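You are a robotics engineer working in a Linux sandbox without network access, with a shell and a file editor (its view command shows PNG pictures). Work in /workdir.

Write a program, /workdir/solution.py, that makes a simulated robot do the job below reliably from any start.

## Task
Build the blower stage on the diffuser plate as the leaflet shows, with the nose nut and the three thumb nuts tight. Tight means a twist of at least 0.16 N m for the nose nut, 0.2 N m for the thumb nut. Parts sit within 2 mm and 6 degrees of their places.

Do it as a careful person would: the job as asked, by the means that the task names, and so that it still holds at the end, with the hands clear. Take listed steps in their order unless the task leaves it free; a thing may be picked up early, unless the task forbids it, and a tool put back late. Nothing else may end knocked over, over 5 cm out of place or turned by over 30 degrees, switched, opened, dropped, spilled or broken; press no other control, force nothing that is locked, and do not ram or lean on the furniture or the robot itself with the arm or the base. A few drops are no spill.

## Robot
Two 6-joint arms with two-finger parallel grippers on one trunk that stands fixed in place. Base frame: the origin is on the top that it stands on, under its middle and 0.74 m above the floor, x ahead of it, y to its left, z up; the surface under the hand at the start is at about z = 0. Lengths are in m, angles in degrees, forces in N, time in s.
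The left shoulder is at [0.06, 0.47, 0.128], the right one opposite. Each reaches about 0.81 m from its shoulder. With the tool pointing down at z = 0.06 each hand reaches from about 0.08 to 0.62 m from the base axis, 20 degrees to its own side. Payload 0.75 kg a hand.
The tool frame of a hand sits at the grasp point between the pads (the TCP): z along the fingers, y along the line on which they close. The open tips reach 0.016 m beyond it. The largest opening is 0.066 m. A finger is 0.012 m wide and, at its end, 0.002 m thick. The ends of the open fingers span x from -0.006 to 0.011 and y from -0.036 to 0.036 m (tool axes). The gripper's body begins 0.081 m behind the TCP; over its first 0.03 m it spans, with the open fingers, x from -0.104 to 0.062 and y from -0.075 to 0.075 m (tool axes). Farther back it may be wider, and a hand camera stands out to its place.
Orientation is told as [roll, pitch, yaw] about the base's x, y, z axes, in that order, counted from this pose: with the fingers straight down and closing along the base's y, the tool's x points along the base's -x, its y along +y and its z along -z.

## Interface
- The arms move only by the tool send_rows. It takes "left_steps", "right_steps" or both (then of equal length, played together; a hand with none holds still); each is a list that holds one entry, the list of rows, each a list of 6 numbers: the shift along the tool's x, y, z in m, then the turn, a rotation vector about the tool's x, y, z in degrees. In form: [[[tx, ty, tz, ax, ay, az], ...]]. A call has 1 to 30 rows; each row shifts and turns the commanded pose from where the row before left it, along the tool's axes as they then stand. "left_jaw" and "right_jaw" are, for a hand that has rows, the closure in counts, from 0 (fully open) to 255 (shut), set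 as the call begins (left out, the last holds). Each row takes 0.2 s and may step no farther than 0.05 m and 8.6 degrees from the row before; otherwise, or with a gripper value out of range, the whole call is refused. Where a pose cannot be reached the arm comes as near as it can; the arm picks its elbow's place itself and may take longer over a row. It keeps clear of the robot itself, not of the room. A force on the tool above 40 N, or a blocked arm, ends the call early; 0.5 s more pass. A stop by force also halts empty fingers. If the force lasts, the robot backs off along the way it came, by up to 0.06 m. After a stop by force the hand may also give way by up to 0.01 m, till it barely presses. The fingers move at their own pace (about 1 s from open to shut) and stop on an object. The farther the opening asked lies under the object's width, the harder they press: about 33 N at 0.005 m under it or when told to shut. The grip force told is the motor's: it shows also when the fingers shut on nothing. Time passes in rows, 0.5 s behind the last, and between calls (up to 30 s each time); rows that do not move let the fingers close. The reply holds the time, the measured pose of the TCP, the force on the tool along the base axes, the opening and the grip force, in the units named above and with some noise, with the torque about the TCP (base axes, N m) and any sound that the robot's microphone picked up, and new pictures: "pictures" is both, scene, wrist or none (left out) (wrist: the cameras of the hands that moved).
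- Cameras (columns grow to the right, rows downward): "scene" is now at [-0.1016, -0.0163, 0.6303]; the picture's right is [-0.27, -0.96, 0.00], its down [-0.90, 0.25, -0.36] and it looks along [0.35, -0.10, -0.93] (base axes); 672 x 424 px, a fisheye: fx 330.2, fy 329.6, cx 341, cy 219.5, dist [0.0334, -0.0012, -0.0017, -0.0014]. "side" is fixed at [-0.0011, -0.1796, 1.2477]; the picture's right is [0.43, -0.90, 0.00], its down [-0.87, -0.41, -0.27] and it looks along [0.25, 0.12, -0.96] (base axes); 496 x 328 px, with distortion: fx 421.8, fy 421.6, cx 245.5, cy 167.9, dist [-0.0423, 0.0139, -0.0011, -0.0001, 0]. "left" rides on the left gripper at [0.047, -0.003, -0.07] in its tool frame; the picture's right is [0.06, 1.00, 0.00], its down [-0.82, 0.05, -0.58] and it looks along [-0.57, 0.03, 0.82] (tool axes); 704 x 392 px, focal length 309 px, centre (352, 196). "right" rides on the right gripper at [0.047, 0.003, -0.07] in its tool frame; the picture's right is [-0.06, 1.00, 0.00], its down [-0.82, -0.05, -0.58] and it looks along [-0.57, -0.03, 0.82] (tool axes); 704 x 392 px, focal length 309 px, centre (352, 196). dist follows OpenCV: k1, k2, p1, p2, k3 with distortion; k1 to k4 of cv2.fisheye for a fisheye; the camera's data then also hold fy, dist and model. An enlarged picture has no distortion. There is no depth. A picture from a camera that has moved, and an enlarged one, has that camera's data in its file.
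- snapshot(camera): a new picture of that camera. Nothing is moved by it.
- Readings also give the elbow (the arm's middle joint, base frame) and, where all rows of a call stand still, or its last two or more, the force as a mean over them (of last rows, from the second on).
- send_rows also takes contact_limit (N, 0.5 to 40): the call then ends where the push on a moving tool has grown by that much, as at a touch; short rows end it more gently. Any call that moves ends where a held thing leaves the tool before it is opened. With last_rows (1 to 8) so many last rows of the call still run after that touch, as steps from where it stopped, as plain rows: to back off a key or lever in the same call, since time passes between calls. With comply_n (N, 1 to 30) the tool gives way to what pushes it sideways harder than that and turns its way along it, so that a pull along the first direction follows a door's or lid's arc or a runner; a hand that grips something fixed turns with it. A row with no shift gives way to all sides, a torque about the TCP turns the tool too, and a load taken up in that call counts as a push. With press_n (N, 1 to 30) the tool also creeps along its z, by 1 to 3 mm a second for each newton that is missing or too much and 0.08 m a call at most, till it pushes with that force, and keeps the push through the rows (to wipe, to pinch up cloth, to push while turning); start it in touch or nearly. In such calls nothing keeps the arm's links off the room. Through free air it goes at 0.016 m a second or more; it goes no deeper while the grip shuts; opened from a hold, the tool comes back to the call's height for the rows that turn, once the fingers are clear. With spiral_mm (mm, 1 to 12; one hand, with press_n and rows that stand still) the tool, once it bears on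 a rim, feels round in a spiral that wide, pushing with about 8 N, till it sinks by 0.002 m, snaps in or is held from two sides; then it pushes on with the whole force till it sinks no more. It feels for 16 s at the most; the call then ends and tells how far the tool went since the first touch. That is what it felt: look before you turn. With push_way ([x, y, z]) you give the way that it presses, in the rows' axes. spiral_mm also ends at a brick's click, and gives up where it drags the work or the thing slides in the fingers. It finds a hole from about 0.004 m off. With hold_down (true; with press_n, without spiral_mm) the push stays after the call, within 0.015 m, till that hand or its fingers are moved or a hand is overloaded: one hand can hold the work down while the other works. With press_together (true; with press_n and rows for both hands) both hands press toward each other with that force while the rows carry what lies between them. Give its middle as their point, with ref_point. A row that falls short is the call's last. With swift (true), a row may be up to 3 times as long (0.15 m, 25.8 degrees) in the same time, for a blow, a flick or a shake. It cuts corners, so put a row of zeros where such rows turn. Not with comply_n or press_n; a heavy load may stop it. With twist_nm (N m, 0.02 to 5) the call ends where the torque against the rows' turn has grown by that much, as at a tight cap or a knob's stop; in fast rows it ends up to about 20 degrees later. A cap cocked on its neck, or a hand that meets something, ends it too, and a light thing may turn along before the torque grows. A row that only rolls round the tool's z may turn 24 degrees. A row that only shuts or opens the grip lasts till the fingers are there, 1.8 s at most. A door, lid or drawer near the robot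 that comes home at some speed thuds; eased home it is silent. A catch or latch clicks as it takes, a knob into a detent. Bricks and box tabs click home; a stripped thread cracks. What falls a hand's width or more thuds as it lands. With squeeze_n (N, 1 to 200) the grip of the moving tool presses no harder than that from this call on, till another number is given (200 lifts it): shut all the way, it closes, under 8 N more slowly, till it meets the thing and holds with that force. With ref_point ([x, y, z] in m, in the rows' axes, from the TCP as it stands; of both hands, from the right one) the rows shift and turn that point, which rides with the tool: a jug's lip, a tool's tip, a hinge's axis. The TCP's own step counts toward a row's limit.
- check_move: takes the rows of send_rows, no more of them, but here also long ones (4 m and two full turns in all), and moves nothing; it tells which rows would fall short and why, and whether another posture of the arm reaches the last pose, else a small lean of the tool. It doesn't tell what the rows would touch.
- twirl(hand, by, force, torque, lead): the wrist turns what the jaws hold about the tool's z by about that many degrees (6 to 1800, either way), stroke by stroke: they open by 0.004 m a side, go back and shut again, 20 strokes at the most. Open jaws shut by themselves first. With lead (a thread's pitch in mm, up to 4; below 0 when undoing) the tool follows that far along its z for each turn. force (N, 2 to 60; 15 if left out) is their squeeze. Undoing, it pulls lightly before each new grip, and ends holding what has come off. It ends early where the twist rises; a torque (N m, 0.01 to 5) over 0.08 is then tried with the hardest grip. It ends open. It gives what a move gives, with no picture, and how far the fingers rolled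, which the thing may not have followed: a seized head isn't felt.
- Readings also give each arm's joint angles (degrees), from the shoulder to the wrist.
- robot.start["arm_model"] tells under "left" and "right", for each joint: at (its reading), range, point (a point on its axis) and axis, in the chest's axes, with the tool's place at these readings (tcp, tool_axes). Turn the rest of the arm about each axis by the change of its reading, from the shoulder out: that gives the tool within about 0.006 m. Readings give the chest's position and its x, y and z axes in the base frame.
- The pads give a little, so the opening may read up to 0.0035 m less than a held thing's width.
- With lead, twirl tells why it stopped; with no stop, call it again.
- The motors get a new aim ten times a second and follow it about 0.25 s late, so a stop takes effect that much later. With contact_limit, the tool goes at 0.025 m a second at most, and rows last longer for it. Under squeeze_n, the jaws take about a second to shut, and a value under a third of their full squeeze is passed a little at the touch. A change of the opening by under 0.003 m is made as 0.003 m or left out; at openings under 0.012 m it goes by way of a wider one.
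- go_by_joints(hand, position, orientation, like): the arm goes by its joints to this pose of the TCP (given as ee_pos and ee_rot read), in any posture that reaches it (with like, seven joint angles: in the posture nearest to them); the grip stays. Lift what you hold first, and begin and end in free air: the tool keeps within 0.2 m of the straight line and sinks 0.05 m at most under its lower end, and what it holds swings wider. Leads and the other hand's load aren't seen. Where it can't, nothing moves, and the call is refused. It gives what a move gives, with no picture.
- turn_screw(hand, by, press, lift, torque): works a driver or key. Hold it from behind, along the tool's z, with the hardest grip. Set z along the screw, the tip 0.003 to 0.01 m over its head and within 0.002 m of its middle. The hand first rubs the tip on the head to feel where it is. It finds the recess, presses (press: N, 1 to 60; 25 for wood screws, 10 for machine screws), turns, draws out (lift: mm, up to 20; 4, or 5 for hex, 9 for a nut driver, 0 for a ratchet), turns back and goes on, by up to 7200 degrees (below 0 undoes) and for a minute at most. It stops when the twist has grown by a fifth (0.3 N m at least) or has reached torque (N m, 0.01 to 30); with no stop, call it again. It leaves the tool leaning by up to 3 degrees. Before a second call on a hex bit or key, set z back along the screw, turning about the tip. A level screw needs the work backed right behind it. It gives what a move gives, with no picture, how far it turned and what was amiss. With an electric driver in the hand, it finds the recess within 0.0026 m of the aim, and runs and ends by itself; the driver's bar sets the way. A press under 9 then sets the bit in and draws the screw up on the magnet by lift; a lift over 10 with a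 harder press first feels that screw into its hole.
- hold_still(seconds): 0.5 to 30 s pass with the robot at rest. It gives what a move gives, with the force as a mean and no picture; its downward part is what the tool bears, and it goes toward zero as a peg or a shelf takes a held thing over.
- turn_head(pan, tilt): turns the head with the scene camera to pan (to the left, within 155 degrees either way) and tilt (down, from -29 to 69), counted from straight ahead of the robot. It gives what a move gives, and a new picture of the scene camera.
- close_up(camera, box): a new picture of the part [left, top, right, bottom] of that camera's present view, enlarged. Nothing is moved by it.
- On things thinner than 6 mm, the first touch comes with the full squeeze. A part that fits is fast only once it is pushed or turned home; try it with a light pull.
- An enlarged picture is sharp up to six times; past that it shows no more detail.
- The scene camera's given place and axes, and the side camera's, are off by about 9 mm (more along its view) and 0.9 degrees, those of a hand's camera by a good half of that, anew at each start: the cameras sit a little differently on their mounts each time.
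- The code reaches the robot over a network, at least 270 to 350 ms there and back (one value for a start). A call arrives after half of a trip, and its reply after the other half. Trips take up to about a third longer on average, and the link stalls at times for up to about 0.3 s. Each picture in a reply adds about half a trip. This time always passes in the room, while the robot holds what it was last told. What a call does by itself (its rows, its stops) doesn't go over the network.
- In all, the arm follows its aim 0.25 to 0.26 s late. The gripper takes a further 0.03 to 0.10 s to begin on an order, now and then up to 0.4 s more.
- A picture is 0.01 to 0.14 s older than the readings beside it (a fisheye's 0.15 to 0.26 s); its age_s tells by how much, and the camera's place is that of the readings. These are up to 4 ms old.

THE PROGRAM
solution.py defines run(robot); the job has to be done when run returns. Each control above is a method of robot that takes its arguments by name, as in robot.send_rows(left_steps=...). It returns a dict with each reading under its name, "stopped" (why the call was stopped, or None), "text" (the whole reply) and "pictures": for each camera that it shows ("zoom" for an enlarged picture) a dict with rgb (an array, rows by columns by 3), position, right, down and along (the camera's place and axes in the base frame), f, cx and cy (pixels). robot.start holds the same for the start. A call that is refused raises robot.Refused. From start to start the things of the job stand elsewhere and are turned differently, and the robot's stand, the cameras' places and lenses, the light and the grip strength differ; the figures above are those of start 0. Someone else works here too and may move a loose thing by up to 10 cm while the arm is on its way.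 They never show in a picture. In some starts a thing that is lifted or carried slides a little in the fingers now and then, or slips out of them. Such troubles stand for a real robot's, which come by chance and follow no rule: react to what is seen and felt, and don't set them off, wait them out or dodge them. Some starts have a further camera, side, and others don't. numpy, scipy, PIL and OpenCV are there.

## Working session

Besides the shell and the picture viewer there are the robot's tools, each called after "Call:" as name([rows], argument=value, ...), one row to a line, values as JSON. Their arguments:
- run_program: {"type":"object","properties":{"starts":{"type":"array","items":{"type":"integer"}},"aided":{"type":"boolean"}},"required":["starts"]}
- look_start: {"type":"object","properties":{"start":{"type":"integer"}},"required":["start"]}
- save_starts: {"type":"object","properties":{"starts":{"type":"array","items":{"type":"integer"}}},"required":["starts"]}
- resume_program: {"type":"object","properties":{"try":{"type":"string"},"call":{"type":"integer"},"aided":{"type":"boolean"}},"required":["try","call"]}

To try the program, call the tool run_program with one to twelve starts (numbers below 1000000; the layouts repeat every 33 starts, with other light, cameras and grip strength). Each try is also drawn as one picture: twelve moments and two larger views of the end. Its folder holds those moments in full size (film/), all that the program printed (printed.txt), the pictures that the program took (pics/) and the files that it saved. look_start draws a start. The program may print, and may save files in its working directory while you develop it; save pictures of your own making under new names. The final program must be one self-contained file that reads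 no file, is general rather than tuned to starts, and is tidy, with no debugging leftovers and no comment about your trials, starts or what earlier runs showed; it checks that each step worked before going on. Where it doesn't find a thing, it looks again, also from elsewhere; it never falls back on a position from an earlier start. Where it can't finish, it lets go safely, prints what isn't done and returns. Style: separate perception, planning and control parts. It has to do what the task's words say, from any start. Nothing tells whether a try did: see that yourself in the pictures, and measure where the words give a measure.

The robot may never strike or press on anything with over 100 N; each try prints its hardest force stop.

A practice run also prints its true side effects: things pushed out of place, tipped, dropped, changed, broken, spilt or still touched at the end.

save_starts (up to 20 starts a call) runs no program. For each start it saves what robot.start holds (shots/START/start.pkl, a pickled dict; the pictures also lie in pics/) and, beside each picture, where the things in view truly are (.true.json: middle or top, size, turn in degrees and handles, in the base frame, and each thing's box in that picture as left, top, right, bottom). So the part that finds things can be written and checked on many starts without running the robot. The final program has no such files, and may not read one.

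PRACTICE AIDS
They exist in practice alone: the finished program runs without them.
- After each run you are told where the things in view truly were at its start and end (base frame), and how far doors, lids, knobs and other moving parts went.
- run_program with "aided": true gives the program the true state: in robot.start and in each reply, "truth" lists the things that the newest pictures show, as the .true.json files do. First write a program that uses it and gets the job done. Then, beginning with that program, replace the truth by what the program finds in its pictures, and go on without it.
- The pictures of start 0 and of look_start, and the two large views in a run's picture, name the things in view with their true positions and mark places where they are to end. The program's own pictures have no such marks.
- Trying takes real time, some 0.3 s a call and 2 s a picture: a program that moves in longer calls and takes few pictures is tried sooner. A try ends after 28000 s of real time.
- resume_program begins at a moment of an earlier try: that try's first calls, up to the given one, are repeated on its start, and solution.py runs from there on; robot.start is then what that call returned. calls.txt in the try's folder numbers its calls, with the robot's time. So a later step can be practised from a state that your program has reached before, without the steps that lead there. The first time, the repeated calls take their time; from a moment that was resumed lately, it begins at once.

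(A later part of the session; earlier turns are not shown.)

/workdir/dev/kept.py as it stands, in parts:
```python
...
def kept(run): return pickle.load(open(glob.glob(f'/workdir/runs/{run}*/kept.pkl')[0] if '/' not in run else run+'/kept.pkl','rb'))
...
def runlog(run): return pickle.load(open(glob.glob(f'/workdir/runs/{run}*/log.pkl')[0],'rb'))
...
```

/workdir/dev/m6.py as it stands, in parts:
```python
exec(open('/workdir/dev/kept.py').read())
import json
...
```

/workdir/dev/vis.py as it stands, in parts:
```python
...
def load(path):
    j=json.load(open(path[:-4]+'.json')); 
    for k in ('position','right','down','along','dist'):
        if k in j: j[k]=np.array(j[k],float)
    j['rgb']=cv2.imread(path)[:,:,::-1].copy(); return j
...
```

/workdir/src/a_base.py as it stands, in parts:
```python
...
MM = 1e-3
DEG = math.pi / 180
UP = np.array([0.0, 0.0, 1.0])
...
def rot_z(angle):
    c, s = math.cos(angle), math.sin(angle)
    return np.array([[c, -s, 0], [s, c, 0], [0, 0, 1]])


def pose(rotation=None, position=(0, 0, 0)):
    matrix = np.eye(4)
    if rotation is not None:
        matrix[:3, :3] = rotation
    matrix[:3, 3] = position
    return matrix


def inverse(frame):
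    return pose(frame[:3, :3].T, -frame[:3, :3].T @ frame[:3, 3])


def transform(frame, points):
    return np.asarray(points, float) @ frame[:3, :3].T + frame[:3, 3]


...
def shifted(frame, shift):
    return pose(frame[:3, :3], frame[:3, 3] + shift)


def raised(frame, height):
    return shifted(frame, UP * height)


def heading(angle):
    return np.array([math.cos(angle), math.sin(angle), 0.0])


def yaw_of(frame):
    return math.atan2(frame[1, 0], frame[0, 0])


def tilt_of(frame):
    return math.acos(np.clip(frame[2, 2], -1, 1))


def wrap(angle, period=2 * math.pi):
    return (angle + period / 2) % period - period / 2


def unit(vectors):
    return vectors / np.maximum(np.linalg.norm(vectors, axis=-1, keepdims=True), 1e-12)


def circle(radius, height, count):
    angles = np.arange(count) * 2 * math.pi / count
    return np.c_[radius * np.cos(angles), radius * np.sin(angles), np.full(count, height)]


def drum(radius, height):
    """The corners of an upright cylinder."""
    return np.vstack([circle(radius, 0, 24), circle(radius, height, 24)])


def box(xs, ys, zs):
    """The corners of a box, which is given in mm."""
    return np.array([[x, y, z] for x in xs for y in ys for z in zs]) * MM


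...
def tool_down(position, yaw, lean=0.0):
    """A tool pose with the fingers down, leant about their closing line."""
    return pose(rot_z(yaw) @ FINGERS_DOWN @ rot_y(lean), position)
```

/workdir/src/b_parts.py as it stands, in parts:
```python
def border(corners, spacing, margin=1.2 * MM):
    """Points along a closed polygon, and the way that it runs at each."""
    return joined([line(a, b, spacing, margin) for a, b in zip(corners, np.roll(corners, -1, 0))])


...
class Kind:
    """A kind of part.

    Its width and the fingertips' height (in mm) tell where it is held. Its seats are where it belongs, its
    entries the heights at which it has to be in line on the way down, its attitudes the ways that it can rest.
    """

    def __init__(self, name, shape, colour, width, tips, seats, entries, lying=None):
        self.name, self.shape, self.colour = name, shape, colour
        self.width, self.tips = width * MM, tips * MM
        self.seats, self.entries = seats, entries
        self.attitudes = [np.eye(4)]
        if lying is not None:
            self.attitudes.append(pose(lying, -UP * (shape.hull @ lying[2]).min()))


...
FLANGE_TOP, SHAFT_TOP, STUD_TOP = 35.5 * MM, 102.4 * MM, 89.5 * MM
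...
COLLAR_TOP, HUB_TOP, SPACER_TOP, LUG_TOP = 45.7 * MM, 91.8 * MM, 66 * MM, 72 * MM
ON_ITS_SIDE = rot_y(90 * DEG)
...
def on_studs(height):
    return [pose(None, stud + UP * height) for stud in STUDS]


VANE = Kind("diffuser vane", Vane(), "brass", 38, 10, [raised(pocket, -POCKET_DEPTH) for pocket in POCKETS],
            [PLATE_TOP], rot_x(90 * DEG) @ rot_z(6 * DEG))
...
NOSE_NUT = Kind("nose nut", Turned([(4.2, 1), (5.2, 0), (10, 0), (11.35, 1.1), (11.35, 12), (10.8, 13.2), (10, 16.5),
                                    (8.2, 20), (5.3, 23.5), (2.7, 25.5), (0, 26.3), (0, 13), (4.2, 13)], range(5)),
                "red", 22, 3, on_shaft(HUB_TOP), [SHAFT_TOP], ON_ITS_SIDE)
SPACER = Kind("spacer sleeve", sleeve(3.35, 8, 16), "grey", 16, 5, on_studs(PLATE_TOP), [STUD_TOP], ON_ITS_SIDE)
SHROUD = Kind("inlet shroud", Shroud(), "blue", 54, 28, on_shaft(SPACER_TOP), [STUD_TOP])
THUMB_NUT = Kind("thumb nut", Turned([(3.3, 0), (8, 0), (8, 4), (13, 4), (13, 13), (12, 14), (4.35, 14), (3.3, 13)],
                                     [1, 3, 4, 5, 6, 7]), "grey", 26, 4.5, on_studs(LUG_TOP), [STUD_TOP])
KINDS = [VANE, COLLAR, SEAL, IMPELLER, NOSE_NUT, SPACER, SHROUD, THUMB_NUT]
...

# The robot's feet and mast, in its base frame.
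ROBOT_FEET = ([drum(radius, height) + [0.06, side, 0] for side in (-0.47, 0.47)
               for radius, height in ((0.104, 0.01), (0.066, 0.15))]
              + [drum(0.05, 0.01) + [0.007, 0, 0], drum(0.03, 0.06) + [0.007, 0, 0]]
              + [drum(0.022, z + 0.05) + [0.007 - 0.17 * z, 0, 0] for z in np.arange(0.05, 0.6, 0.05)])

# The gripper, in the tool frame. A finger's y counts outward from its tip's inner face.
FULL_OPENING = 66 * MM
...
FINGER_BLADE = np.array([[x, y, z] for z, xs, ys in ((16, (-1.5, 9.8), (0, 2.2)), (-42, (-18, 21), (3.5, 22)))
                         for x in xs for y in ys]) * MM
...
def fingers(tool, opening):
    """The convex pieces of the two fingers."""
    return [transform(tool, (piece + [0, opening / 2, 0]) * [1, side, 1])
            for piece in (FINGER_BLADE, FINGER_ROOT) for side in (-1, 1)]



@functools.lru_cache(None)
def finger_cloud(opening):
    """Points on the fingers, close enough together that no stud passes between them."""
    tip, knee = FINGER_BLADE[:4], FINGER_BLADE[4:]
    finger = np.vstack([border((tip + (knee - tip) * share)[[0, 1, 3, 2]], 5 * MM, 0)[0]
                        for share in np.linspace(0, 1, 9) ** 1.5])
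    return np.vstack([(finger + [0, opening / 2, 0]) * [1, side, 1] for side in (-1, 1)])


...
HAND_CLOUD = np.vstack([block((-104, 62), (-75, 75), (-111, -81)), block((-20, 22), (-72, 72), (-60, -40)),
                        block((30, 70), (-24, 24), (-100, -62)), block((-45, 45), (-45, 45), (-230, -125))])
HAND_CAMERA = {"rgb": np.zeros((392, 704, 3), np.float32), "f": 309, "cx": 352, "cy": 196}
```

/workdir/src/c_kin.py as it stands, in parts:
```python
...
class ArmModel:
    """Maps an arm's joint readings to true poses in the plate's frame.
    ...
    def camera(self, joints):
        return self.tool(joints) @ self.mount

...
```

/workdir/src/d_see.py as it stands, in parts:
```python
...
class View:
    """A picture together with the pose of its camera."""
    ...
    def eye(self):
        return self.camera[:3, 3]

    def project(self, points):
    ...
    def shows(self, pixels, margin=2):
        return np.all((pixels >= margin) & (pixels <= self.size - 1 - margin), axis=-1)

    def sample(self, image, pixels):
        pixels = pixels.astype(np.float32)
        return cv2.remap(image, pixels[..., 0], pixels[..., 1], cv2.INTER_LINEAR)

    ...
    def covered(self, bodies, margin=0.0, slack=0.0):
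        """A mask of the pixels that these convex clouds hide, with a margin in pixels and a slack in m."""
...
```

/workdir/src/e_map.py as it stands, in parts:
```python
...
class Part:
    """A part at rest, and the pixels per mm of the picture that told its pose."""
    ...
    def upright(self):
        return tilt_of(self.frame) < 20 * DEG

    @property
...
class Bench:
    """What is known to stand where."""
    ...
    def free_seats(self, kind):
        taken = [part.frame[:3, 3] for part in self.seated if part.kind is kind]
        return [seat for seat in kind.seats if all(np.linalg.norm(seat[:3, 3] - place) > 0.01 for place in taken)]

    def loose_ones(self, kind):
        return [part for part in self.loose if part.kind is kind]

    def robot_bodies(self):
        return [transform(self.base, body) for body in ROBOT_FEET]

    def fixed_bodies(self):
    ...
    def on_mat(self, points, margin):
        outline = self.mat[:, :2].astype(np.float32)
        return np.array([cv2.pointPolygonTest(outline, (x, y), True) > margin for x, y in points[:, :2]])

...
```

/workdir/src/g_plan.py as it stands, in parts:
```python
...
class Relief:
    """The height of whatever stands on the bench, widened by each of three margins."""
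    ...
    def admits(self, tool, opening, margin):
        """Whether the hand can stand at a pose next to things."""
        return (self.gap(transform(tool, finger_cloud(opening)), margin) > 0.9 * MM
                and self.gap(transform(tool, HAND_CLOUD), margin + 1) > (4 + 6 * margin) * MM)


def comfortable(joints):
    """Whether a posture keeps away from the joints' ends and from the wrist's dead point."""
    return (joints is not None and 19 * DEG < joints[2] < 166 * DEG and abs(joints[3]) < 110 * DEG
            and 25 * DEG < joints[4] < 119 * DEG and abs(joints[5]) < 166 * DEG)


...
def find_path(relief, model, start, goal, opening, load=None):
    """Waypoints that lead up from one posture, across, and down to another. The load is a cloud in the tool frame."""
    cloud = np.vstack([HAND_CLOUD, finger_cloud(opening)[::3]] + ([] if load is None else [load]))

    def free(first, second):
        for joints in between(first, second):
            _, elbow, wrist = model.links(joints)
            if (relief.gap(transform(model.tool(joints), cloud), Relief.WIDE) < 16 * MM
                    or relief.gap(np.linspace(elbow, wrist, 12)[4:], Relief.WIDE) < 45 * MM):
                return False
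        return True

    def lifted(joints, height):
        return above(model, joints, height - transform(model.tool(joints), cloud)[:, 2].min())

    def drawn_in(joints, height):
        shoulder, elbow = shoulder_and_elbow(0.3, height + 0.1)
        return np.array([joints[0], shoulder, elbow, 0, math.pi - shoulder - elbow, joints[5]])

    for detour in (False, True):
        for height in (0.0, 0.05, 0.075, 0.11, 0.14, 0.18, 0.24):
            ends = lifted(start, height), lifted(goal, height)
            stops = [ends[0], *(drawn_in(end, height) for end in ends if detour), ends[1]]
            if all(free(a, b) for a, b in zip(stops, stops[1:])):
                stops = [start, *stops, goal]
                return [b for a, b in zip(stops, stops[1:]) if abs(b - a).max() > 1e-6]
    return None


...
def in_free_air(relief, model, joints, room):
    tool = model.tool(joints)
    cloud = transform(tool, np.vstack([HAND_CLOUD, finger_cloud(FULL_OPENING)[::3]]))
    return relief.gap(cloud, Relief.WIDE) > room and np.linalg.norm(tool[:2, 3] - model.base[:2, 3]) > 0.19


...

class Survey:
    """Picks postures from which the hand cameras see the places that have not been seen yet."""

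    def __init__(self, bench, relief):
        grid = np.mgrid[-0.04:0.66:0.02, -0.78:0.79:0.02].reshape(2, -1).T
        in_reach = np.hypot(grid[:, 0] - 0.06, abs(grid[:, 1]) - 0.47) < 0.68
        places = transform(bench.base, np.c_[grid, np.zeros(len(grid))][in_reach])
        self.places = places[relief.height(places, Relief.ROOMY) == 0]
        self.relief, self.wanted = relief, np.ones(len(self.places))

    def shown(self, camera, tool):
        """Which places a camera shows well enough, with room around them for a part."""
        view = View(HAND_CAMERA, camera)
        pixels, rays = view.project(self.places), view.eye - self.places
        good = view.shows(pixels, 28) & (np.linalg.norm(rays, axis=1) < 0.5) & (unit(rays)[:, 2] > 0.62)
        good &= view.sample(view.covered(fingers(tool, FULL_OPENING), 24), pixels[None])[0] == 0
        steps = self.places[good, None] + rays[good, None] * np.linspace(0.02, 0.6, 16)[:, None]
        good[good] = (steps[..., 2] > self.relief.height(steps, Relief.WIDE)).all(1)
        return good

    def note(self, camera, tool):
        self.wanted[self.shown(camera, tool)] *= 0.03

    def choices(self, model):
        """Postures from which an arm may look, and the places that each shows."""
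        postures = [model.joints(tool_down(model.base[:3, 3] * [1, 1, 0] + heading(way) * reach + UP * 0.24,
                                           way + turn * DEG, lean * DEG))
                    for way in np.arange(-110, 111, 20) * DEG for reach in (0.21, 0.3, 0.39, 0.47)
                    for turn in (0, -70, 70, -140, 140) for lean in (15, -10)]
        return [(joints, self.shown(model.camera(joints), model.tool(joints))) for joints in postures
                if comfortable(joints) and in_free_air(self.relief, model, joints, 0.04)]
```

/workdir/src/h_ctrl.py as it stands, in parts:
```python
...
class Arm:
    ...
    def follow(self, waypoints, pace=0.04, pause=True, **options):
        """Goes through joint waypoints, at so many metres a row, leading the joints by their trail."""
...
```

```bash
cd /workdir; sed -n 19,30p dev/e11.py; cat > /tmp/b.py <<'E'
exec(open('/workdir/dev/kept.py').read())
import re
POSTS=[(0.06,s,r,h) for s in(-.47,.47) for r,h in((.104,.01),(.066,.15))]+[(.007,0,.05,.01),(.007,0,.03,.06)]+[(.007-.17*z,0,.022,z+.05) for z in np.arange(.05,.6,.05)]
POSTS=np.array(POSTS)
def clr(T,op):
    out=[]
    for c in (HAND_CLOUD,finger_cloud(op)):
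        P=transform(T,c); out.append(np.maximum(np.hypot(P[:,None,0]-POSTS[:,0],P[:,None,1]-POSTS[:,1])-POSTS[:,2],P[:,None,2]-POSTS[:,3]).min()/MM)
    return np.round(out)
for name,k,r in runlog('019'):
    if name=='probe':
        m=re.search(r'row (\d+)',r) if 'fall short' in r else None
        if m and int(m[1])>6:
            T=k['poses'][int(m[1])-7]; print(k['tag'],clr(T,k['tag'][1] if isinstance(k['tag'][1],float) else .05),r[r.index('(')+8:][:40])
        else: print(k['tag'],'ok' if not m else 'early', clr(k['poses'][-1],.05))
E
python3 /tmp/b.py
```

```text
    def tips(p, yaw, lean):
        T = tool_down(np.zeros(3), yaw * DEG, lean * DEG); return shifted(T, p - T[:3, :3] @ np.array([3.8, 0, 13]) * MM)
    for op in (.022, .05):
        a.jaws(op, rest=3)
        for z in (.008, .016):
            for lean in (0, 25, 45):
                for yaw in (0, -30, -60, -90):
                    probe(('base', op, z, lean, yaw), [tips(S + heading(-50 * DEG) * (.2 - .005 * k) + UP * z, -50 + yaw, lean) for k in range(24)])
                for yaw in (0, -30, -60, -90):
                    probe(('mast', op, z, lean, yaw), [tips(np.array([.007, 0, z]) + heading(20 * DEG) * (.135 - .004 * k), 20 + yaw, lean) for k in range(24)])
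        for az in range(-130, 100, 20):
            probe(('base', op, 'az', 0, az), [tips(S + heading(az * DEG) * (.2 - .005 * k) + UP * .008, az, 25) for k in range(24)])
('base', 0.022, 0.008, 0, 0) [ 8. 25.]  the arm would meet the robot's body; sh
('base', 0.022, 0.008, 0, -30) [ 1. 23.]  the arm would meet the robot's body; sh
('base', 0.022, 0.008, 0, -60) [ 1. 30.]  the arm would meet the robot's body; sh
('base', 0.022, 0.008, 0, -90) [14. 28.]  the arm would meet the robot's body; sh
('mast', 0.022, 0.008, 0, 0) [-4. 16.]  the arm would meet the robot's body; sh
('mast', 0.022, 0.008, 0, -30) [-9.  8.]  the arm would meet the robot's body; sh
('mast', 0.022, 0.008, 0, -60) [-15.   9.]  the arm would meet the robot's body; sh
('mast', 0.022, 0.008, 0, -90) [ 1. 24.]  the arm would meet the robot's body; sh
('base', 0.022, 0.008, 25, 0) [21.  5.]  the arm would meet the robot's body; sh
('base', 0.022, 0.008, 25, -30) [18.  4.]  the arm would meet the robot's body; sh
('base', 0.022, 0.008, 25, -60) [ 7. 18.]  the arm would meet the robot's body; sh
('base', 0.022, 0.008, 25, -90) [24. 35.]  the arm would meet the robot's body; sh
('mast', 0.022, 0.008, 25, 0) [ 5. -2.]  the arm would meet the robot's body; sh
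('mast', 0.022, 0.008, 25, -30) [ 6. -2.]  the arm would meet the robot's body; sh
('mast', 0.022, 0.008, 25, -60) [9. 2.]  the arm would meet the robot's body; sh
('mast', 0.022, 0.008, 25, -90) [-2. 14.]  the arm would meet the robot's body; sh
('base', 0.022, 0.008, 45, 0) [38.  0.]  the arm would meet the robot's body; sh
('base', 0.022, 0.008, 45, -30) [36. -1.]  the arm would meet the robot's body; sh
('base', 0.022, 0.008, 45, -60) [19.  6.]  the arm would meet the robot's body; sh
('base', 0.022, 0.008, 45, -90) [19. 31.]  the arm would meet the robot's body; sh
('mast', 0.022, 0.008, 45, 0) ok [35. -1.]
('mast', 0.022, 0.008, 45, -30) ok [30. -8.]
('mast', 0.022, 0.008, 45, -60) [24. -2.]  the arm would meet the robot's body; sh
('mast', 0.022, 0.008, 45, -90) ok [19. 28.]
('base', 0.022, 0.016, 0, 0) [ 8. 27.]  the arm would meet the robot's body; sh
('base', 0.022, 0.016, 0, -30) [ 1. 24.]  the arm would meet the robot's body; sh
('base', 0.022, 0.016, 0, -60) [ 1. 32.]  the arm would meet the robot's body; sh
('base', 0.022, 0.016, 0, -90) [14. 31.]  the arm would meet the robot's body; sh
('mast', 0.022, 0.016, 0, 0) [-9. 11.]  the arm would meet the robot's body; sh
('mast', 0.022, 0.016, 0, -30) [-9.  6.]  the arm would meet the robot's body; sh
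('mast', 0.022, 0.016, 0, -60) [-16.  10.]  the arm would meet the robot's body; sh
('mast', 0.022, 0.016, 0, -90) [ 5. 23.]  the arm would meet the robot's body; sh
('base', 0.022, 0.016, 25, 0) [21.  6.]  the arm would meet the robot's body; sh
('base', 0.022, 0.016, 25, -30) [18.  6.]  the arm would meet the robot's body; sh
('base', 0.022, 0.016, 25, -60) [ 7. 19.]  the arm would meet the robot's body; sh
('base', 0.022, 0.016, 25, -90) [24. 36.]  the arm would meet the robot's body; sh
('mast', 0.022, 0.016, 25, 0) [12.  2.]  the arm would meet the robot's body; sh
('mast', 0.022, 0.016, 25, -30) [12.  3.]  the arm would meet the robot's body; sh
('mast', 0.022, 0.016, 25, -60) [12.  6.]  the arm would meet the robot's body; sh
('mast', 0.022, 0.016, 25, -90) [-5. 13.]  the arm would meet the robot's body; sh
('base', 0.022, 0.016, 45, 0) [46.  6.]  the arm would meet the robot's body; sh
('base', 0.022, 0.016, 45, -30) [40.  6.]  the arm would meet the robot's body; sh
('base', 0.022, 0.016, 45, -60) [27.  8.]  the arm would meet the robot's body; sh
('base', 0.022, 0.016, 45, -90) [23. 32.]  the arm would meet the robot's body; sh
('mast', 0.022, 0.016, 45, 0) ok [35.  1.]
('mast', 0.022, 0.016, 45, -30) [37.  0.]  the arm would meet the robot's body; sh
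('mast', 0.022, 0.016, 45, -60) [24.  0.]  the arm would meet the robot's body; sh
('base', 0.022, 'az', 0, -130) [31. 15.]  the arm would meet the robot's body; sh
('base', 0.022, 'az', 0, -110) [16. -0.]  the arm would meet the robot's body; sh
('base', 0.022, 'az', 0, -90) [16. -0.]  the arm would meet the robot's body; sh
('base', 0.022, 'az', 0, -70) [16. -0.]  the arm would meet the robot's body; sh
('base', 0.022, 'az', 0, -50) [21.  5.]  the arm would meet the robot's body; sh
('base', 0.022, 'az', 0, -30) [21.  5.]  the arm would meet the robot's body; sh
('base', 0.022, 'az', 0, -10) [16. -0.]  the arm would meet the robot's body; sh
('base', 0.022, 'az', 0, 10) [21.  5.]  the arm would meet the robot's body; sh
('base', 0.022, 'az', 0, 30) [21.  5.]  the arm would meet the robot's body; sh
('base', 0.022, 'az', 0, 50) [21.  5.]  the arm would meet the robot's body; sh
('base', 0.022, 'az', 0, 70) [11. -2.]  the arm would meet the robot's body; sh
('base', 0.022, 'az', 0, 90) [16. -0.]  the arm would meet the robot's body; sh
('base', 0.05, 0.008, 0, 0) [ 3. 24.]  the arm would meet the robot's body; sh
('base', 0.05, 0.008, 0, -30) [ 1. 18.]  the arm would meet the robot's body; sh
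('base', 0.05, 0.008, 0, -60) [11. 28.]  the arm would meet the robot's body; sh
('base', 0.05, 0.008, 0, -90) [29. 29.]  the arm would meet the robot's body; sh
('mast', 0.05, 0.008, 0, 0) [-4. 20.]  the arm would meet the robot's body; sh
('mast', 0.05, 0.008, 0, -30) [-9.  4.]  the arm would meet the robot's body; sh
('mast', 0.05, 0.008, 0, -60) [-7. 10.]  the arm would meet the robot's body; sh
('mast', 0.05, 0.008, 0, -90) [ 1. 13.]  the arm would meet the robot's body; sh
('base', 0.05, 0.008, 25, 0) [21.  7.]  the arm would meet the robot's body; sh
('base', 0.05, 0.008, 25, -30) [18. -1.]  the arm would meet the robot's body; sh
('base', 0.05, 0.008, 25, -60) [12. 13.]  the arm would meet the robot's body; sh
('base', 0.05, 0.008, 25, -90) [24. 24.]  the arm would meet the robot's body; sh
('mast', 0.05, 0.008, 25, 0) ok [ 4. -2.]
('mast', 0.05, 0.008, 25, -30) [ 6. -2.]  the arm would meet the robot's body; sh
('mast', 0.05, 0.008, 25, -60) [14. -1.]  the arm would meet the robot's body; sh
('mast', 0.05, 0.008, 25, -90) [-2.  9.]  the arm would meet the robot's body; sh
('base', 0.05, 0.008, 45, 0) [38. -1.]  the arm would meet the robot's body; sh
('base', 0.05, 0.008, 45, -30) [36. -3.]  the arm would meet the robot's body; sh
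('base', 0.05, 0.008, 45, -60) [22.  0.]  the arm would meet the robot's body; sh
('base', 0.05, 0.008, 45, -90) [19. 19.]  the arm would meet the robot's body; sh
('mast', 0.05, 0.008, 45, 0) ok [35. -1.]
('mast', 0.05, 0.008, 45, -30) ok [30. -8.]
('mast', 0.05, 0.008, 45, -60) [28. -3.]  the arm would meet the robot's body; sh
('mast', 0.05, 0.008, 45, -90) ok [19. 28.]
('base', 0.05, 0.016, 0, 0) [ 3. 24.]  the arm would meet the robot's body; sh
('base', 0.05, 0.016, 0, -30) [ 1. 20.]  the arm would meet the robot's body; sh
('base', 0.05, 0.016, 0, -60) [11. 32.]  the arm would meet the robot's body; sh
('base', 0.05, 0.016, 0, -90) [24. 27.]  the arm would meet the robot's body; sh
('mast', 0.05, 0.016, 0, 0) [-9. 15.]  the arm would meet the robot's body; sh
('mast', 0.05, 0.016, 0, -30) [-9.  3.]  the arm would meet the robot's body; sh
('mast', 0.05, 0.016, 0, -60) [-11.  10.]  the arm would meet the robot's body; sh
('mast', 0.05, 0.016, 0, -90) [ 5. 11.]  the arm would meet the robot's body; sh
('base', 0.05, 0.016, 25, 0) [21.  7.]  the arm would meet the robot's body; sh
('base', 0.05, 0.016, 25, -30) [18.  6.]  the arm would meet the robot's body; sh
('base', 0.05, 0.016, 25, -60) [12. 13.]  the arm would meet the robot's body; sh
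('base', 0.05, 0.016, 25, -90) [24. 26.]  the arm would meet the robot's body; sh
('mast', 0.05, 0.016, 25, 0) ok [9. 3.]
('mast', 0.05, 0.016, 25, -30) [12.  1.]  the arm would meet the robot's body; sh
('mast', 0.05, 0.016, 25, -60) [14.  6.]  the arm would meet the robot's body; sh
('mast', 0.05, 0.016, 25, -90) [3. 8.]  the arm would meet the robot's body; sh
('base', 0.05, 0.016, 45, 0) [46.  8.]  the arm would meet the robot's body; sh
('base', 0.05, 0.016, 45, -30) [40.  2.]  the arm would meet the robot's body; sh
('base', 0.05, 0.016, 45, -60) [27.  7.]  the arm would meet the robot's body; sh
('base', 0.05, 0.016, 45, -90) [23. 21.]  the arm would meet the robot's body; sh
('mast', 0.05, 0.016, 45, 0) ok [35.  1.]
('mast', 0.05, 0.016, 45, -30) [37.  0.]  the arm would meet the robot's body; sh
('mast', 0.05, 0.016, 45, -60) [30.  1.]  the arm would meet the robot's body; sh
('base', 0.05, 'az', 0, -130) [31. 17.]  the arm would meet the robot's body; sh
('base', 0.05, 'az', 0, -110) [16.  2.]  the arm would meet the robot's body; sh
('base', 0.05, 'az', 0, -90) [16.  2.]  the arm would meet the robot's body; sh
('base', 0.05, 'az', 0, -70) [16.  2.]  the arm would meet the robot's body; sh
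('base', 0.05, 'az', 0, -50) [21.  7.]  the arm would meet the robot's body; sh
('base', 0.05, 'az', 0, -30) [16.  2.]  the arm would meet the robot's body; sh
('base', 0.05, 'az', 0, -10) [16.  2.]  the arm would meet the robot's body; sh
('base', 0.05, 'az', 0, 10) [21.  7.]  the arm would meet the robot's body; sh
('base', 0.05, 'az', 0, 30) [16.  2.]  the arm would meet the robot's body; sh
('base', 0.05, 'az', 0, 50) [21.  7.]  the arm would meet the robot's body; sh
('base', 0.05, 'az', 0, 70) [11. -2.]  the arm would meet the robot's body; sh
('base', 0.05, 'az', 0, 90) [16.  2.]  the arm would meet the robot's body; sh
```

```bash
cd /workdir; python3 - <<'E'
b=open('src/b_parts.py').read()
old=b[b.index("# The robot's feet and mast"):b.index("# The gripper, in the tool frame.")]
b=b.replace(old,'''# The robot's feet and its mast, as upright cylinders in its base frame: x, y, radius and height.
ROBOT_POSTS = np.array([(0.06, side, *size) for side in (-0.47, 0.47) for size in ((0.104, 0.01), (0.066, 0.15))]
                       + [(0.007, 0, 0.05, 0.01), (0.007, 0, 0.03, 0.06)]
                       + [(0.007 - 0.17 * z, 0, 0.022, z + 0.05) for z in np.arange(0.05, 0.6, 0.05)])

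''')
old=b[b.index("\n\n@functools.lru_cache(None)\ndef finger_cloud"):b.index("HAND_CAMERA =")]
b=b.replace(old,'''
def block(xs, ys, zs, spacing=18):
    """Points on the faces of a box, which is given in mm."""
    axes = [np.linspace(*span, 2 + int((span[1] - span[0]) / spacing)) for span in (xs, ys, zs)]
    grid = np.stack(np.meshgrid(*axes), -1).reshape(-1, 3)
    return grid[((grid == grid.min(0)) | (grid == grid.max(0))).any(1)] * MM


@functools.lru_cache(None)
def finger_cloud(opening):
    """Points on the fingers, close enough together that no stud passes between them."""
    tip, knee = FINGER_BLADE[:4], FINGER_BLADE[4:]
    finger = np.vstack([border((tip + (knee - tip) * share)[[0, 1, 3, 2]], 5 * MM, 0)[0]
                        for share in np.linspace(0, 1, 9) ** 1.5] + [block((-20, 22), (4, 46), (-50, -42), 9)])
    return np.vstack([(finger + [0, opening / 2, 0]) * [1, side, 1] for side in (-1, 1)])


HAND_CLOUD = np.vstack([block((-104, 62), (-75, 75), (-111, -81)), block((30, 70), (-24, 24), (-100, -62)),
                        block((-45, 45), (-45, 45), (-230, -125))])
''')
b=b.replace('''    def __init__(self, name, shape, colour, width, tips, seats, entries, lying=None):
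        self.name, self.shape, self.colour = name, shape, colour
        self.width, self.tips = width * MM, tips * MM
''','''    def __init__(self, name, shape, colour, width, tips, seats, entries, lying=None, thread=None):
        self.name, self.shape, self.colour, self.thread = name, shape, colour, thread
        self.width, self.tips = width * MM, tips * MM
''').replace('''the ways that it can rest.
''','''the ways that it can rest.
    A nut's thread is its pitch and the twist at which it is tight.
''').replace('[SHAFT_TOP], ON_ITS_SIDE)','[SHAFT_TOP], ON_ITS_SIDE, (1.25 * MM, 0.16))').replace('''"grey", 26, 4.5, on_studs(LUG_TOP), [STUD_TOP])''','''"grey", 26, 4.5, on_studs(LUG_TOP), [STUD_TOP],
                 thread=(1.0 * MM, 0.2))''')
open('src/b_parts.py','w').write(b)
e=open('src/e_map.py').read()
e=e.replace('''        return [transform(self.base, body) for body in ROBOT_FEET]
''','''        return [transform(self.base, drum(radius, height) + [x, y, 0]) for x, y, radius, height in ROBOT_POSTS]

    def room_from_robot(self, tool, opening):
        """How far a hand keeps from the robot's feet and mast."""
        x, y, radius, height = ROBOT_POSTS.T
        tool = inverse(self.base) @ tool
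        if (np.hypot(tool[0, 3] - x, tool[1, 3] - y) - radius).min() > 0.2:
            return 0.1
        points = transform(tool, np.vstack([HAND_CLOUD, finger_cloud(opening)])[::3])[..., None]
        return np.maximum(np.hypot(points[:, 0] - x, points[:, 1] - y) - radius, points[:, 2] - height).min()
''').replace("        return tilt_of(self.frame) < 20 * DEG\n","        return is_upright(self.frame)\n")
open('src/e_map.py','w').write(e)
a=open('src/a_base.py').read()
a=a.replace('''def wrap(angle''','''def is_upright(frame):
    return tilt_of(frame) < 20 * DEG


def wrap(angle''')
open('src/a_base.py','w').write(a)
g=open('src/g_plan.py').read()
g=g.replace("for height in (0.0, 0.05, 0.075, 0.11, 0.14, 0.18, 0.24):","for height in (0.06, 0.08, 0.11, 0.14, 0.18, 0.24):")
g=g[:g.index('class Survey:')]+'''class Survey:
    """Picks postures from which the hand cameras see the places that are not accounted for yet."""

    def __init__(self, bench, models, hint=None):
        grid = np.mgrid[-0.06:0.7:0.02, -0.78:0.79:0.02].reshape(2, -1).T
        in_reach = np.hypot(grid[:, 0] - 0.06, abs(grid[:, 1]) - 0.47) < 0.72
        places = transform(bench.base, np.c_[grid, np.zeros(len(grid))][in_reach])
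        self.relief = Relief(bench)
        self.places = places[(self.relief.height(places, Relief.ROOMY) == 0) & bench.on_mat(places, 0.01)]
        self.wanted = np.exp(-np.linalg.norm(self.places, axis=1) / 0.4)
        if hint is not None:
            self.wanted += 30 * np.exp(-(np.linalg.norm((self.places - hint)[:, :2], axis=1) / 0.1) ** 2)
        self.choices = [(side, joints, self.shown(model.camera(joints), model.tool(joints)))
                        for side, model in models.items() for joints in self.postures(model)]

    def postures(self, model):
        postures = [model.joints(tool_down(model.base[:3, 3] * [1, 1, 0] + heading(way) * reach + UP * height,
                                           way + turn * DEG, lean * DEG))
                    for way in np.arange(-110, 111, 20) * DEG for turn in (0, -70, 70, -140, 140) for lean in (15, -10)
                    for reach, height in ((0.21, 0.24), (0.3, 0.24), (0.39, 0.24), (0.47, 0.24), (0.54, 0.17))]
        return [joints for joints in postures if comfortable(joints) and in_free_air(self.relief, model, joints, 0.04)]

    def shown(self, camera, tool):
        """Which places a camera shows well enough, with room around them for a part."""
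        view = View(HAND_CAMERA, camera)
        pixels, rays = view.project(self.places), view.eye - self.places
        good = view.shows(pixels, 24) & (np.linalg.norm(rays, axis=1) < 0.5) & (unit(rays)[:, 2] > 0.66)
        good &= view.sample(view.covered(fingers(tool, FULL_OPENING), 20), pixels[None])[0] == 0
        steps = self.places[good, None] + rays[good, None] * np.linspace(0.02, 0.6, 16)[:, None]
        good[good] = (steps[..., 2] > self.relief.height(steps, Relief.WIDE)).all(1)
        return good

    def note(self, view, tool, clear):
        """Takes in a view, and the mask of its pixels that are accounted for."""
        pixels, shown = view.project(self.places), self.shown(view.camera, tool)
        settled = view.sample(cv2.erode(clear.astype(np.uint8), np.ones((15, 15))), pixels[None])[0] > 0
        self.wanted[shown] *= 0.6
        self.wanted[settled & view.shows(pixels) & (np.linalg.norm(view.eye - self.places, axis=1) < 0.55)] *= 0.02

    def next_look(self, busy):
        """The arm and the posture that promise most. The arm that is out already is preferred."""
        gains = [self.wanted[shown].sum() * (2 if side == busy else 1) for side, _, shown in self.choices]
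        return self.choices.pop(int(np.argmax(gains)))[:2]


# ======================================================================================
# Planning: how to hold a part, and by which stages to bring it to its seat.
# ======================================================================================

LEANS = np.radians([0, -3, -7, -12, -19, -26, -35, 12, 22, 33, -45])
TAKING_UP, STANDING_UP = slice(8, 10), 10


def holds(kind, frame):
    """The hand's headings at which a resting part may be held, its width at each, and its order of symmetry."""
    if not is_upright(frame):
        return [(spin * DEG, kind.width) for spin in (0, 180)], 1
    if kind is VANE:
        return [(spin * DEG, kind.width if spin % 180 else 10 * MM) for spin in (0, 90, 180, 270)], 1
    if kind is SHROUD:
        return [(spin * DEG, kind.width) for spin in range(30, 360, 60)], 3
    return [(spin * DEG, kind.width) for spin in range(0, 360, 30)], 12


def pinch_of(kind):
    """Where the fingertips hold a kind of part. A nut is held on the axis about which the hand rolls."""
    return np.array([1.0 if kind.thread else 3.8, 0, 13]) * MM


def grasp(kind, frame, spin, lean):
    """The tool pose in which the fingertips hold a resting part."""
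    if is_upright(frame):
        yaw, height = yaw_of(frame), kind.tips + (2.5 + 3 * abs(math.sin(lean))) * MM
    else:
        yaw, height = math.atan2(frame[1, 2], frame[0, 2]), max(8 * MM, kind.tips)
    tool = tool_down(np.zeros(3), yaw + spin, lean)
    tool = shifted(tool, transform(frame, UP * height) - tool[:3, :3] @ pinch_of(kind))
    return raised(tool, max(0, 1.5 * MM - transform(tool, FINGER_BLADE[:4])[:, 2].min()))


def opening_at(relief, tool, width):
    """How wide the jaws may stand at a pose and whether that is tight, or None if the hand doesn't fit there."""
    for play, margin in ((18 * MM, Relief.ROOMY), (8 * MM, Relief.TIGHT)):
        opening = min(width + play, FULL_OPENING)
        if relief.admits(tool, opening, margin):
            return opening, margin == Relief.TIGHT
    return None


class Move:
    """One arm takes a part by one of its holds and brings it to a goal: a seat, or a spot on the mat."""

    def __init__(self, cost, side, part, hold, lean, goal, put):
        self.cost, self.side, self.part, self.lean = cost, side, part, lean
        self.spin, self.width = hold
        self.goal, self.put = goal, put
        self.seats = goal[2, 3] > 0.02


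class Planner:
    """Finds the next move for a kind of part. Efforts are tables over the arms, the leans and the holds."""

    STAGE = 4.0

    def __init__(self, bench, models, shunned):
        self.bench, self.models, self.shunned = bench, models, shunned
        self.relief = Relief(bench)

    def effort(self, side, relief, tool, width, rise):
        """How hard it is for an arm to stand at a pose, and some height above it."""
        model = self.models[side]
        joints = model.joints(tool)
        top = joints if not rise or joints is None else model.joints(raised(tool, rise))
        fit = comfortable(joints) and comfortable(top) and opening_at(relief, tool, width)
        room = self.bench.room_from_robot(tool, fit[0]) if fit else 0
        if room < 3 * MM:
            return np.inf
        elbow, roll, bend, spin = np.degrees([min(joints[2], top[2]), *joints[3:]])
        strains = [(38 - elbow) / 12, abs(roll) / 70, (45 - bend) / 15, (bend - 108) / 8, (abs(spin) - 110) / 50,
                   (35 * MM - room) / (12 * MM)]
        return (np.square(np.maximum(strains, 0)).sum() + 2 * fit[1]
                + sum(penalty for arm, other, penalty in self.shunned
                      if arm == side and np.abs(other - tool)[:3].dot([1, 1, 1, 10]).max() < 0.15))

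    def efforts(self, kind, frame, relief, rise=0.0):
        return np.array([[[self.effort(side, relief, grasp(kind, frame, spin, lean), width, rise)
                           + (lean / (25 * DEG)) ** 2 for spin, width in holds(kind, frame)[0]]
                          for lean in LEANS] for side in self.models])

    def seat_efforts(self, kind, seat):
        table = 1.5 * self.efforts(kind, seat, self.relief, kind.entries[0] - seat[2, 3] + 5 * MM)
        table[:, :, [width != kind.width for _, width in holds(kind, seat)[0]]] = np.inf
        if kind.thread:
            table += (LEANS[:, None] / (3 * DEG)) ** 2
        return table

    def carry(self, part, take, goal, put):
        """The cheapest move that keeps the part's attitude. The goal may be turned by the part's symmetry."""
        choices, order = holds(part.kind, part.frame)
        total = take + np.stack([np.roll(put, -turn * len(choices) // order, -1) for turn in range(order)])
        total[:, :, STANDING_UP] = np.inf
        turn, side, lean, hold = np.unravel_index(total.argmin(), total.shape)
        goal = goal @ pose(rot_z(2 * math.pi * turn / order))
        return Move(total.min(), list(self.models)[side], part, choices[hold], LEANS[lean], goal,
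                    grasp(part.kind, goal, choices[hold][0], LEANS[lean]))

    def stand_up(self, part, take, goal, put):
        """The cheapest move that takes a lying part from beyond its top end, and stands it up."""
        choices, order = holds(part.kind, goal)
        total = take[:, TAKING_UP, :1] + put[:, None, STANDING_UP]
        if order == 1:
            total[:, 0] = total[:, :, [spin != 270 * DEG for spin, _ in choices]] = np.inf
        side, lean, hold = np.unravel_index(total.argmin(), total.shape)
        return Move(total.min() + 1 - lean, list(self.models)[side], part, (0, part.kind.width), LEANS[TAKING_UP][lean],
                    goal, grasp(part.kind, goal, choices[hold][0], LEANS[STANDING_UP]))

    def spots(self, kind):
        """Free places on the mat: some that both arms reach, and some that are handy for either."""
        places = transform(self.bench.base, np.mgrid[0.08:0.56:0.015, -0.5:0.5:0.015, :1].reshape(3, -1).T)
        radius = kind.shape.radius + 14 * MM
        around = block(*[(-radius / MM, radius / MM)] * 2, (0, 0), 14)
        around = around[np.linalg.norm(around, axis=1) < 1.1 * radius]
        places = places[(self.relief.height(places[:, None] + around, Relief.WIDE).max(1) == 0)
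                        & self.bench.on_mat(places, radius + 0.05)]
        reaches = np.array([np.linalg.norm((places - model.base[:3, 3])[:, :2], axis=1) for model in self.models.values()])
        chosen = []
        for ranks, count in ((reaches.max(0), 8), *((abs(reach - 0.4) + 0.3 * reaches.max(0), 3) for reach in reaches)):
            goal = len(chosen) + count
            for place in places[np.argsort(ranks)]:
                if len(chosen) < goal and all(np.linalg.norm(place - other) > 0.045 for other in chosen):
                    chosen.append(place)
        return chosen

    def plan(self, kind):
        """The cheapest next move, or None."""
        seats = [(seat, self.seat_efforts(kind, seat)) for seat in self.bench.free_seats(kind)]
        takes = [(part, self.efforts(kind, part.frame, Relief(self.bench, part))) for part in self.bench.loose_ones(kind)]
        moves = [self.carry(part, take, *seat) for part, take in takes if part.upright for seat in seats]
        if not any(move.cost < self.STAGE + 1.5 for move in moves):
            for spot in self.spots(kind):
                moves += self.stages(kind, spot, takes, seats)
        return min((move for move in moves if move.cost < 500), key=lambda move: move.cost, default=None)

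    def stages(self, kind, spot, takes, seats):
        """The moves to a spot on the mat, with the cost of what has to follow."""
        moves, far = [], 40 + 100 * np.linalg.norm(spot)
        for yaw in np.arange(0, 360 / holds(kind, np.eye(4))[1], 30) * DEG:
            frame = pose(rot_z(yaw), spot)
            table = self.efforts(kind, frame, self.relief)
            onward = min([far] + [self.carry(Part(kind, frame), table, *seat).cost for seat in seats])
            for part, take in takes:
                moves.append((self.carry if part.upright else self.stand_up)(part, take, frame, table))
                moves[-1].cost += onward + self.STAGE
        for part, take in takes:
            for yaw in () if part.upright else np.arange(0, 360, 45) * DEG:
                frame = pose(rot_z(yaw), spot) @ kind.attitudes[-1]
                table = self.efforts(kind, frame, self.relief)
                moves.append(self.carry(part, take, frame, table))
                moves[-1].cost += table[:, TAKING_UP, 0].min() + 2 * self.STAGE + 12
        return moves
'''
open('src/g_plan.py','w').write(g)
E
cat > dev/plancheck.py <<'E'
exec(open('/workdir/dev/kept.py').read())
import json,time
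PL=pickle.load(open('/workdir/dev/plates.pkl','rb'))
def layout(s):
    P=np.r_[np.round(np.array(PL[s][0])[:2],2),0]; base=pose(None,-P); T={}
    for f in glob.glob(f'/workdir/shots/{s}/pics/*.true.json'):
        d=json.load(open(f)); d=d['things'] if isinstance(d,dict) else d
        for t in d: T[tuple(t['centre'])]=t
    B=Bench(base,box((-388,460),(-650,650),(0,))[[0,1,3,2]],pose(None,[.19,0,0]))
    for t in T.values():
        k=[k for k in KINDS if t['name'].endswith(k.name)]
        if not k: continue
        k=k[0]; c=(np.array(t['centre'])-P)*[1,1,0]; yaw=t.get('yaw',0)*DEG+(90*DEG if k is SHROUD else 0)
        B.loose.append(Part(k,pose(rot_z(yaw),c)@k.attitudes[k is NOSE_NUT]))
    M={h:ArmModel(h,base@pose(None,[.06,.47 if h=='left' else -.47,.128])) for h in('left','right')}
    return B,M,P
if __name__=='__main__':
  for s in map(int,sys.argv[1:]):
    B,M,P=layout(s); out=[]; t0=time.time(); rng=np.random.default_rng(s)
    for k,n,y in((NOSE_NUT,1,1),(THUMB_NUT,3,-1)):
        while len(B.loose_ones(k))<n:
            c=np.array([rng.uniform(.05,.5),y*rng.uniform(0,.55),0])-P
            if Relief(B).height(c+circle(.025,0,8),2).max()==0: B.loose.append(Part(k,pose(rot_z(rng.uniform(0,6.3)),c)@k.attitudes[k is NOSE_NUT]))
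    for k in KINDS:
        o=[]
        for n in range(30):
            if not B.free_seats(k) or not B.loose_ones(k): break
            m=Planner(B,M,[]).plan(k)
            if m is None: o.append('NONE'); break
            o.append(f"{m.side[0]}{m.lean/DEG:.0f}{'w' if m.width!=k.width else ''}{'' if m.seats else '>'}:{m.cost:.0f}")
            B.loose.remove(m.part); (B.seated if m.seats else B.loose).append(Part(k,m.goal))
        out.append(k.name.split()[-1][:4]+' '+' '.join(o))
    print(s,P[:2],round(time.time()-t0),' | '.join(out),flush=True)
E
python3 -c "
import json;d=json.load(open('/workdir/shots/0/pics/000_scene.true.json'));print(str(d)[:500])"; python3 dev/plancheck.py 0 1
```

```text
{'time_s': 0.0, 'things': [{'name': 'diffuser vane', 'centre': [0.275, 0.259, 0.011], 'size': [0.038, 0.012, 0.021], 'yaw': 97.0, 'tilt': 0, 'foot_top_z': [0.0, 0.021], 'box': [167, 191, 186, 203]}, {'name': 'diffuser vane', 'centre': [0.163, -0.071, 0.011], 'size': [0.038, 0.012, 0.021], 'yaw': 149.0, 'tilt': 0, 'foot_top_z': [0.0, 0.021], 'box': [328, 192, 337, 212]}, {'name': 'diffuser vane', 'centre': [0.205, 0.182, 0.011], 'size': [0.038, 0.012, 0.021], 'yaw': 92.0, 'tilt': 0, 'foot_top_z':
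0 [0.31 0.  ] 7 vane l0:0 l0:0 l0:0 l0:0 l-7:0 l0:3 r0:4 l0:5 r12:8 | coll l12:3 | seal l0:3 | impe l0:0 | nut l22>:10 l0:0 | slee r0:0 r12:1 r12:1 | shro r0:0 | nut r0:0 r-3:3 r0>:4 l0:0
1 [ 0.31 -0.1 ] 10 vane l0:0 r0:0 r0:0 r-7:0 r0:0 l-3:3 r0:5 l0>:7 r0:3 l22w>:11 r0:3 | coll l-19:2 | seal l-12:4 | impe l-19:3 | nut l22>:10 r0:0 | slee r0:0 r0:0 r12:4 | shro r0:0 | nut r0:0 r0:0 r22>:7 r0:0
```

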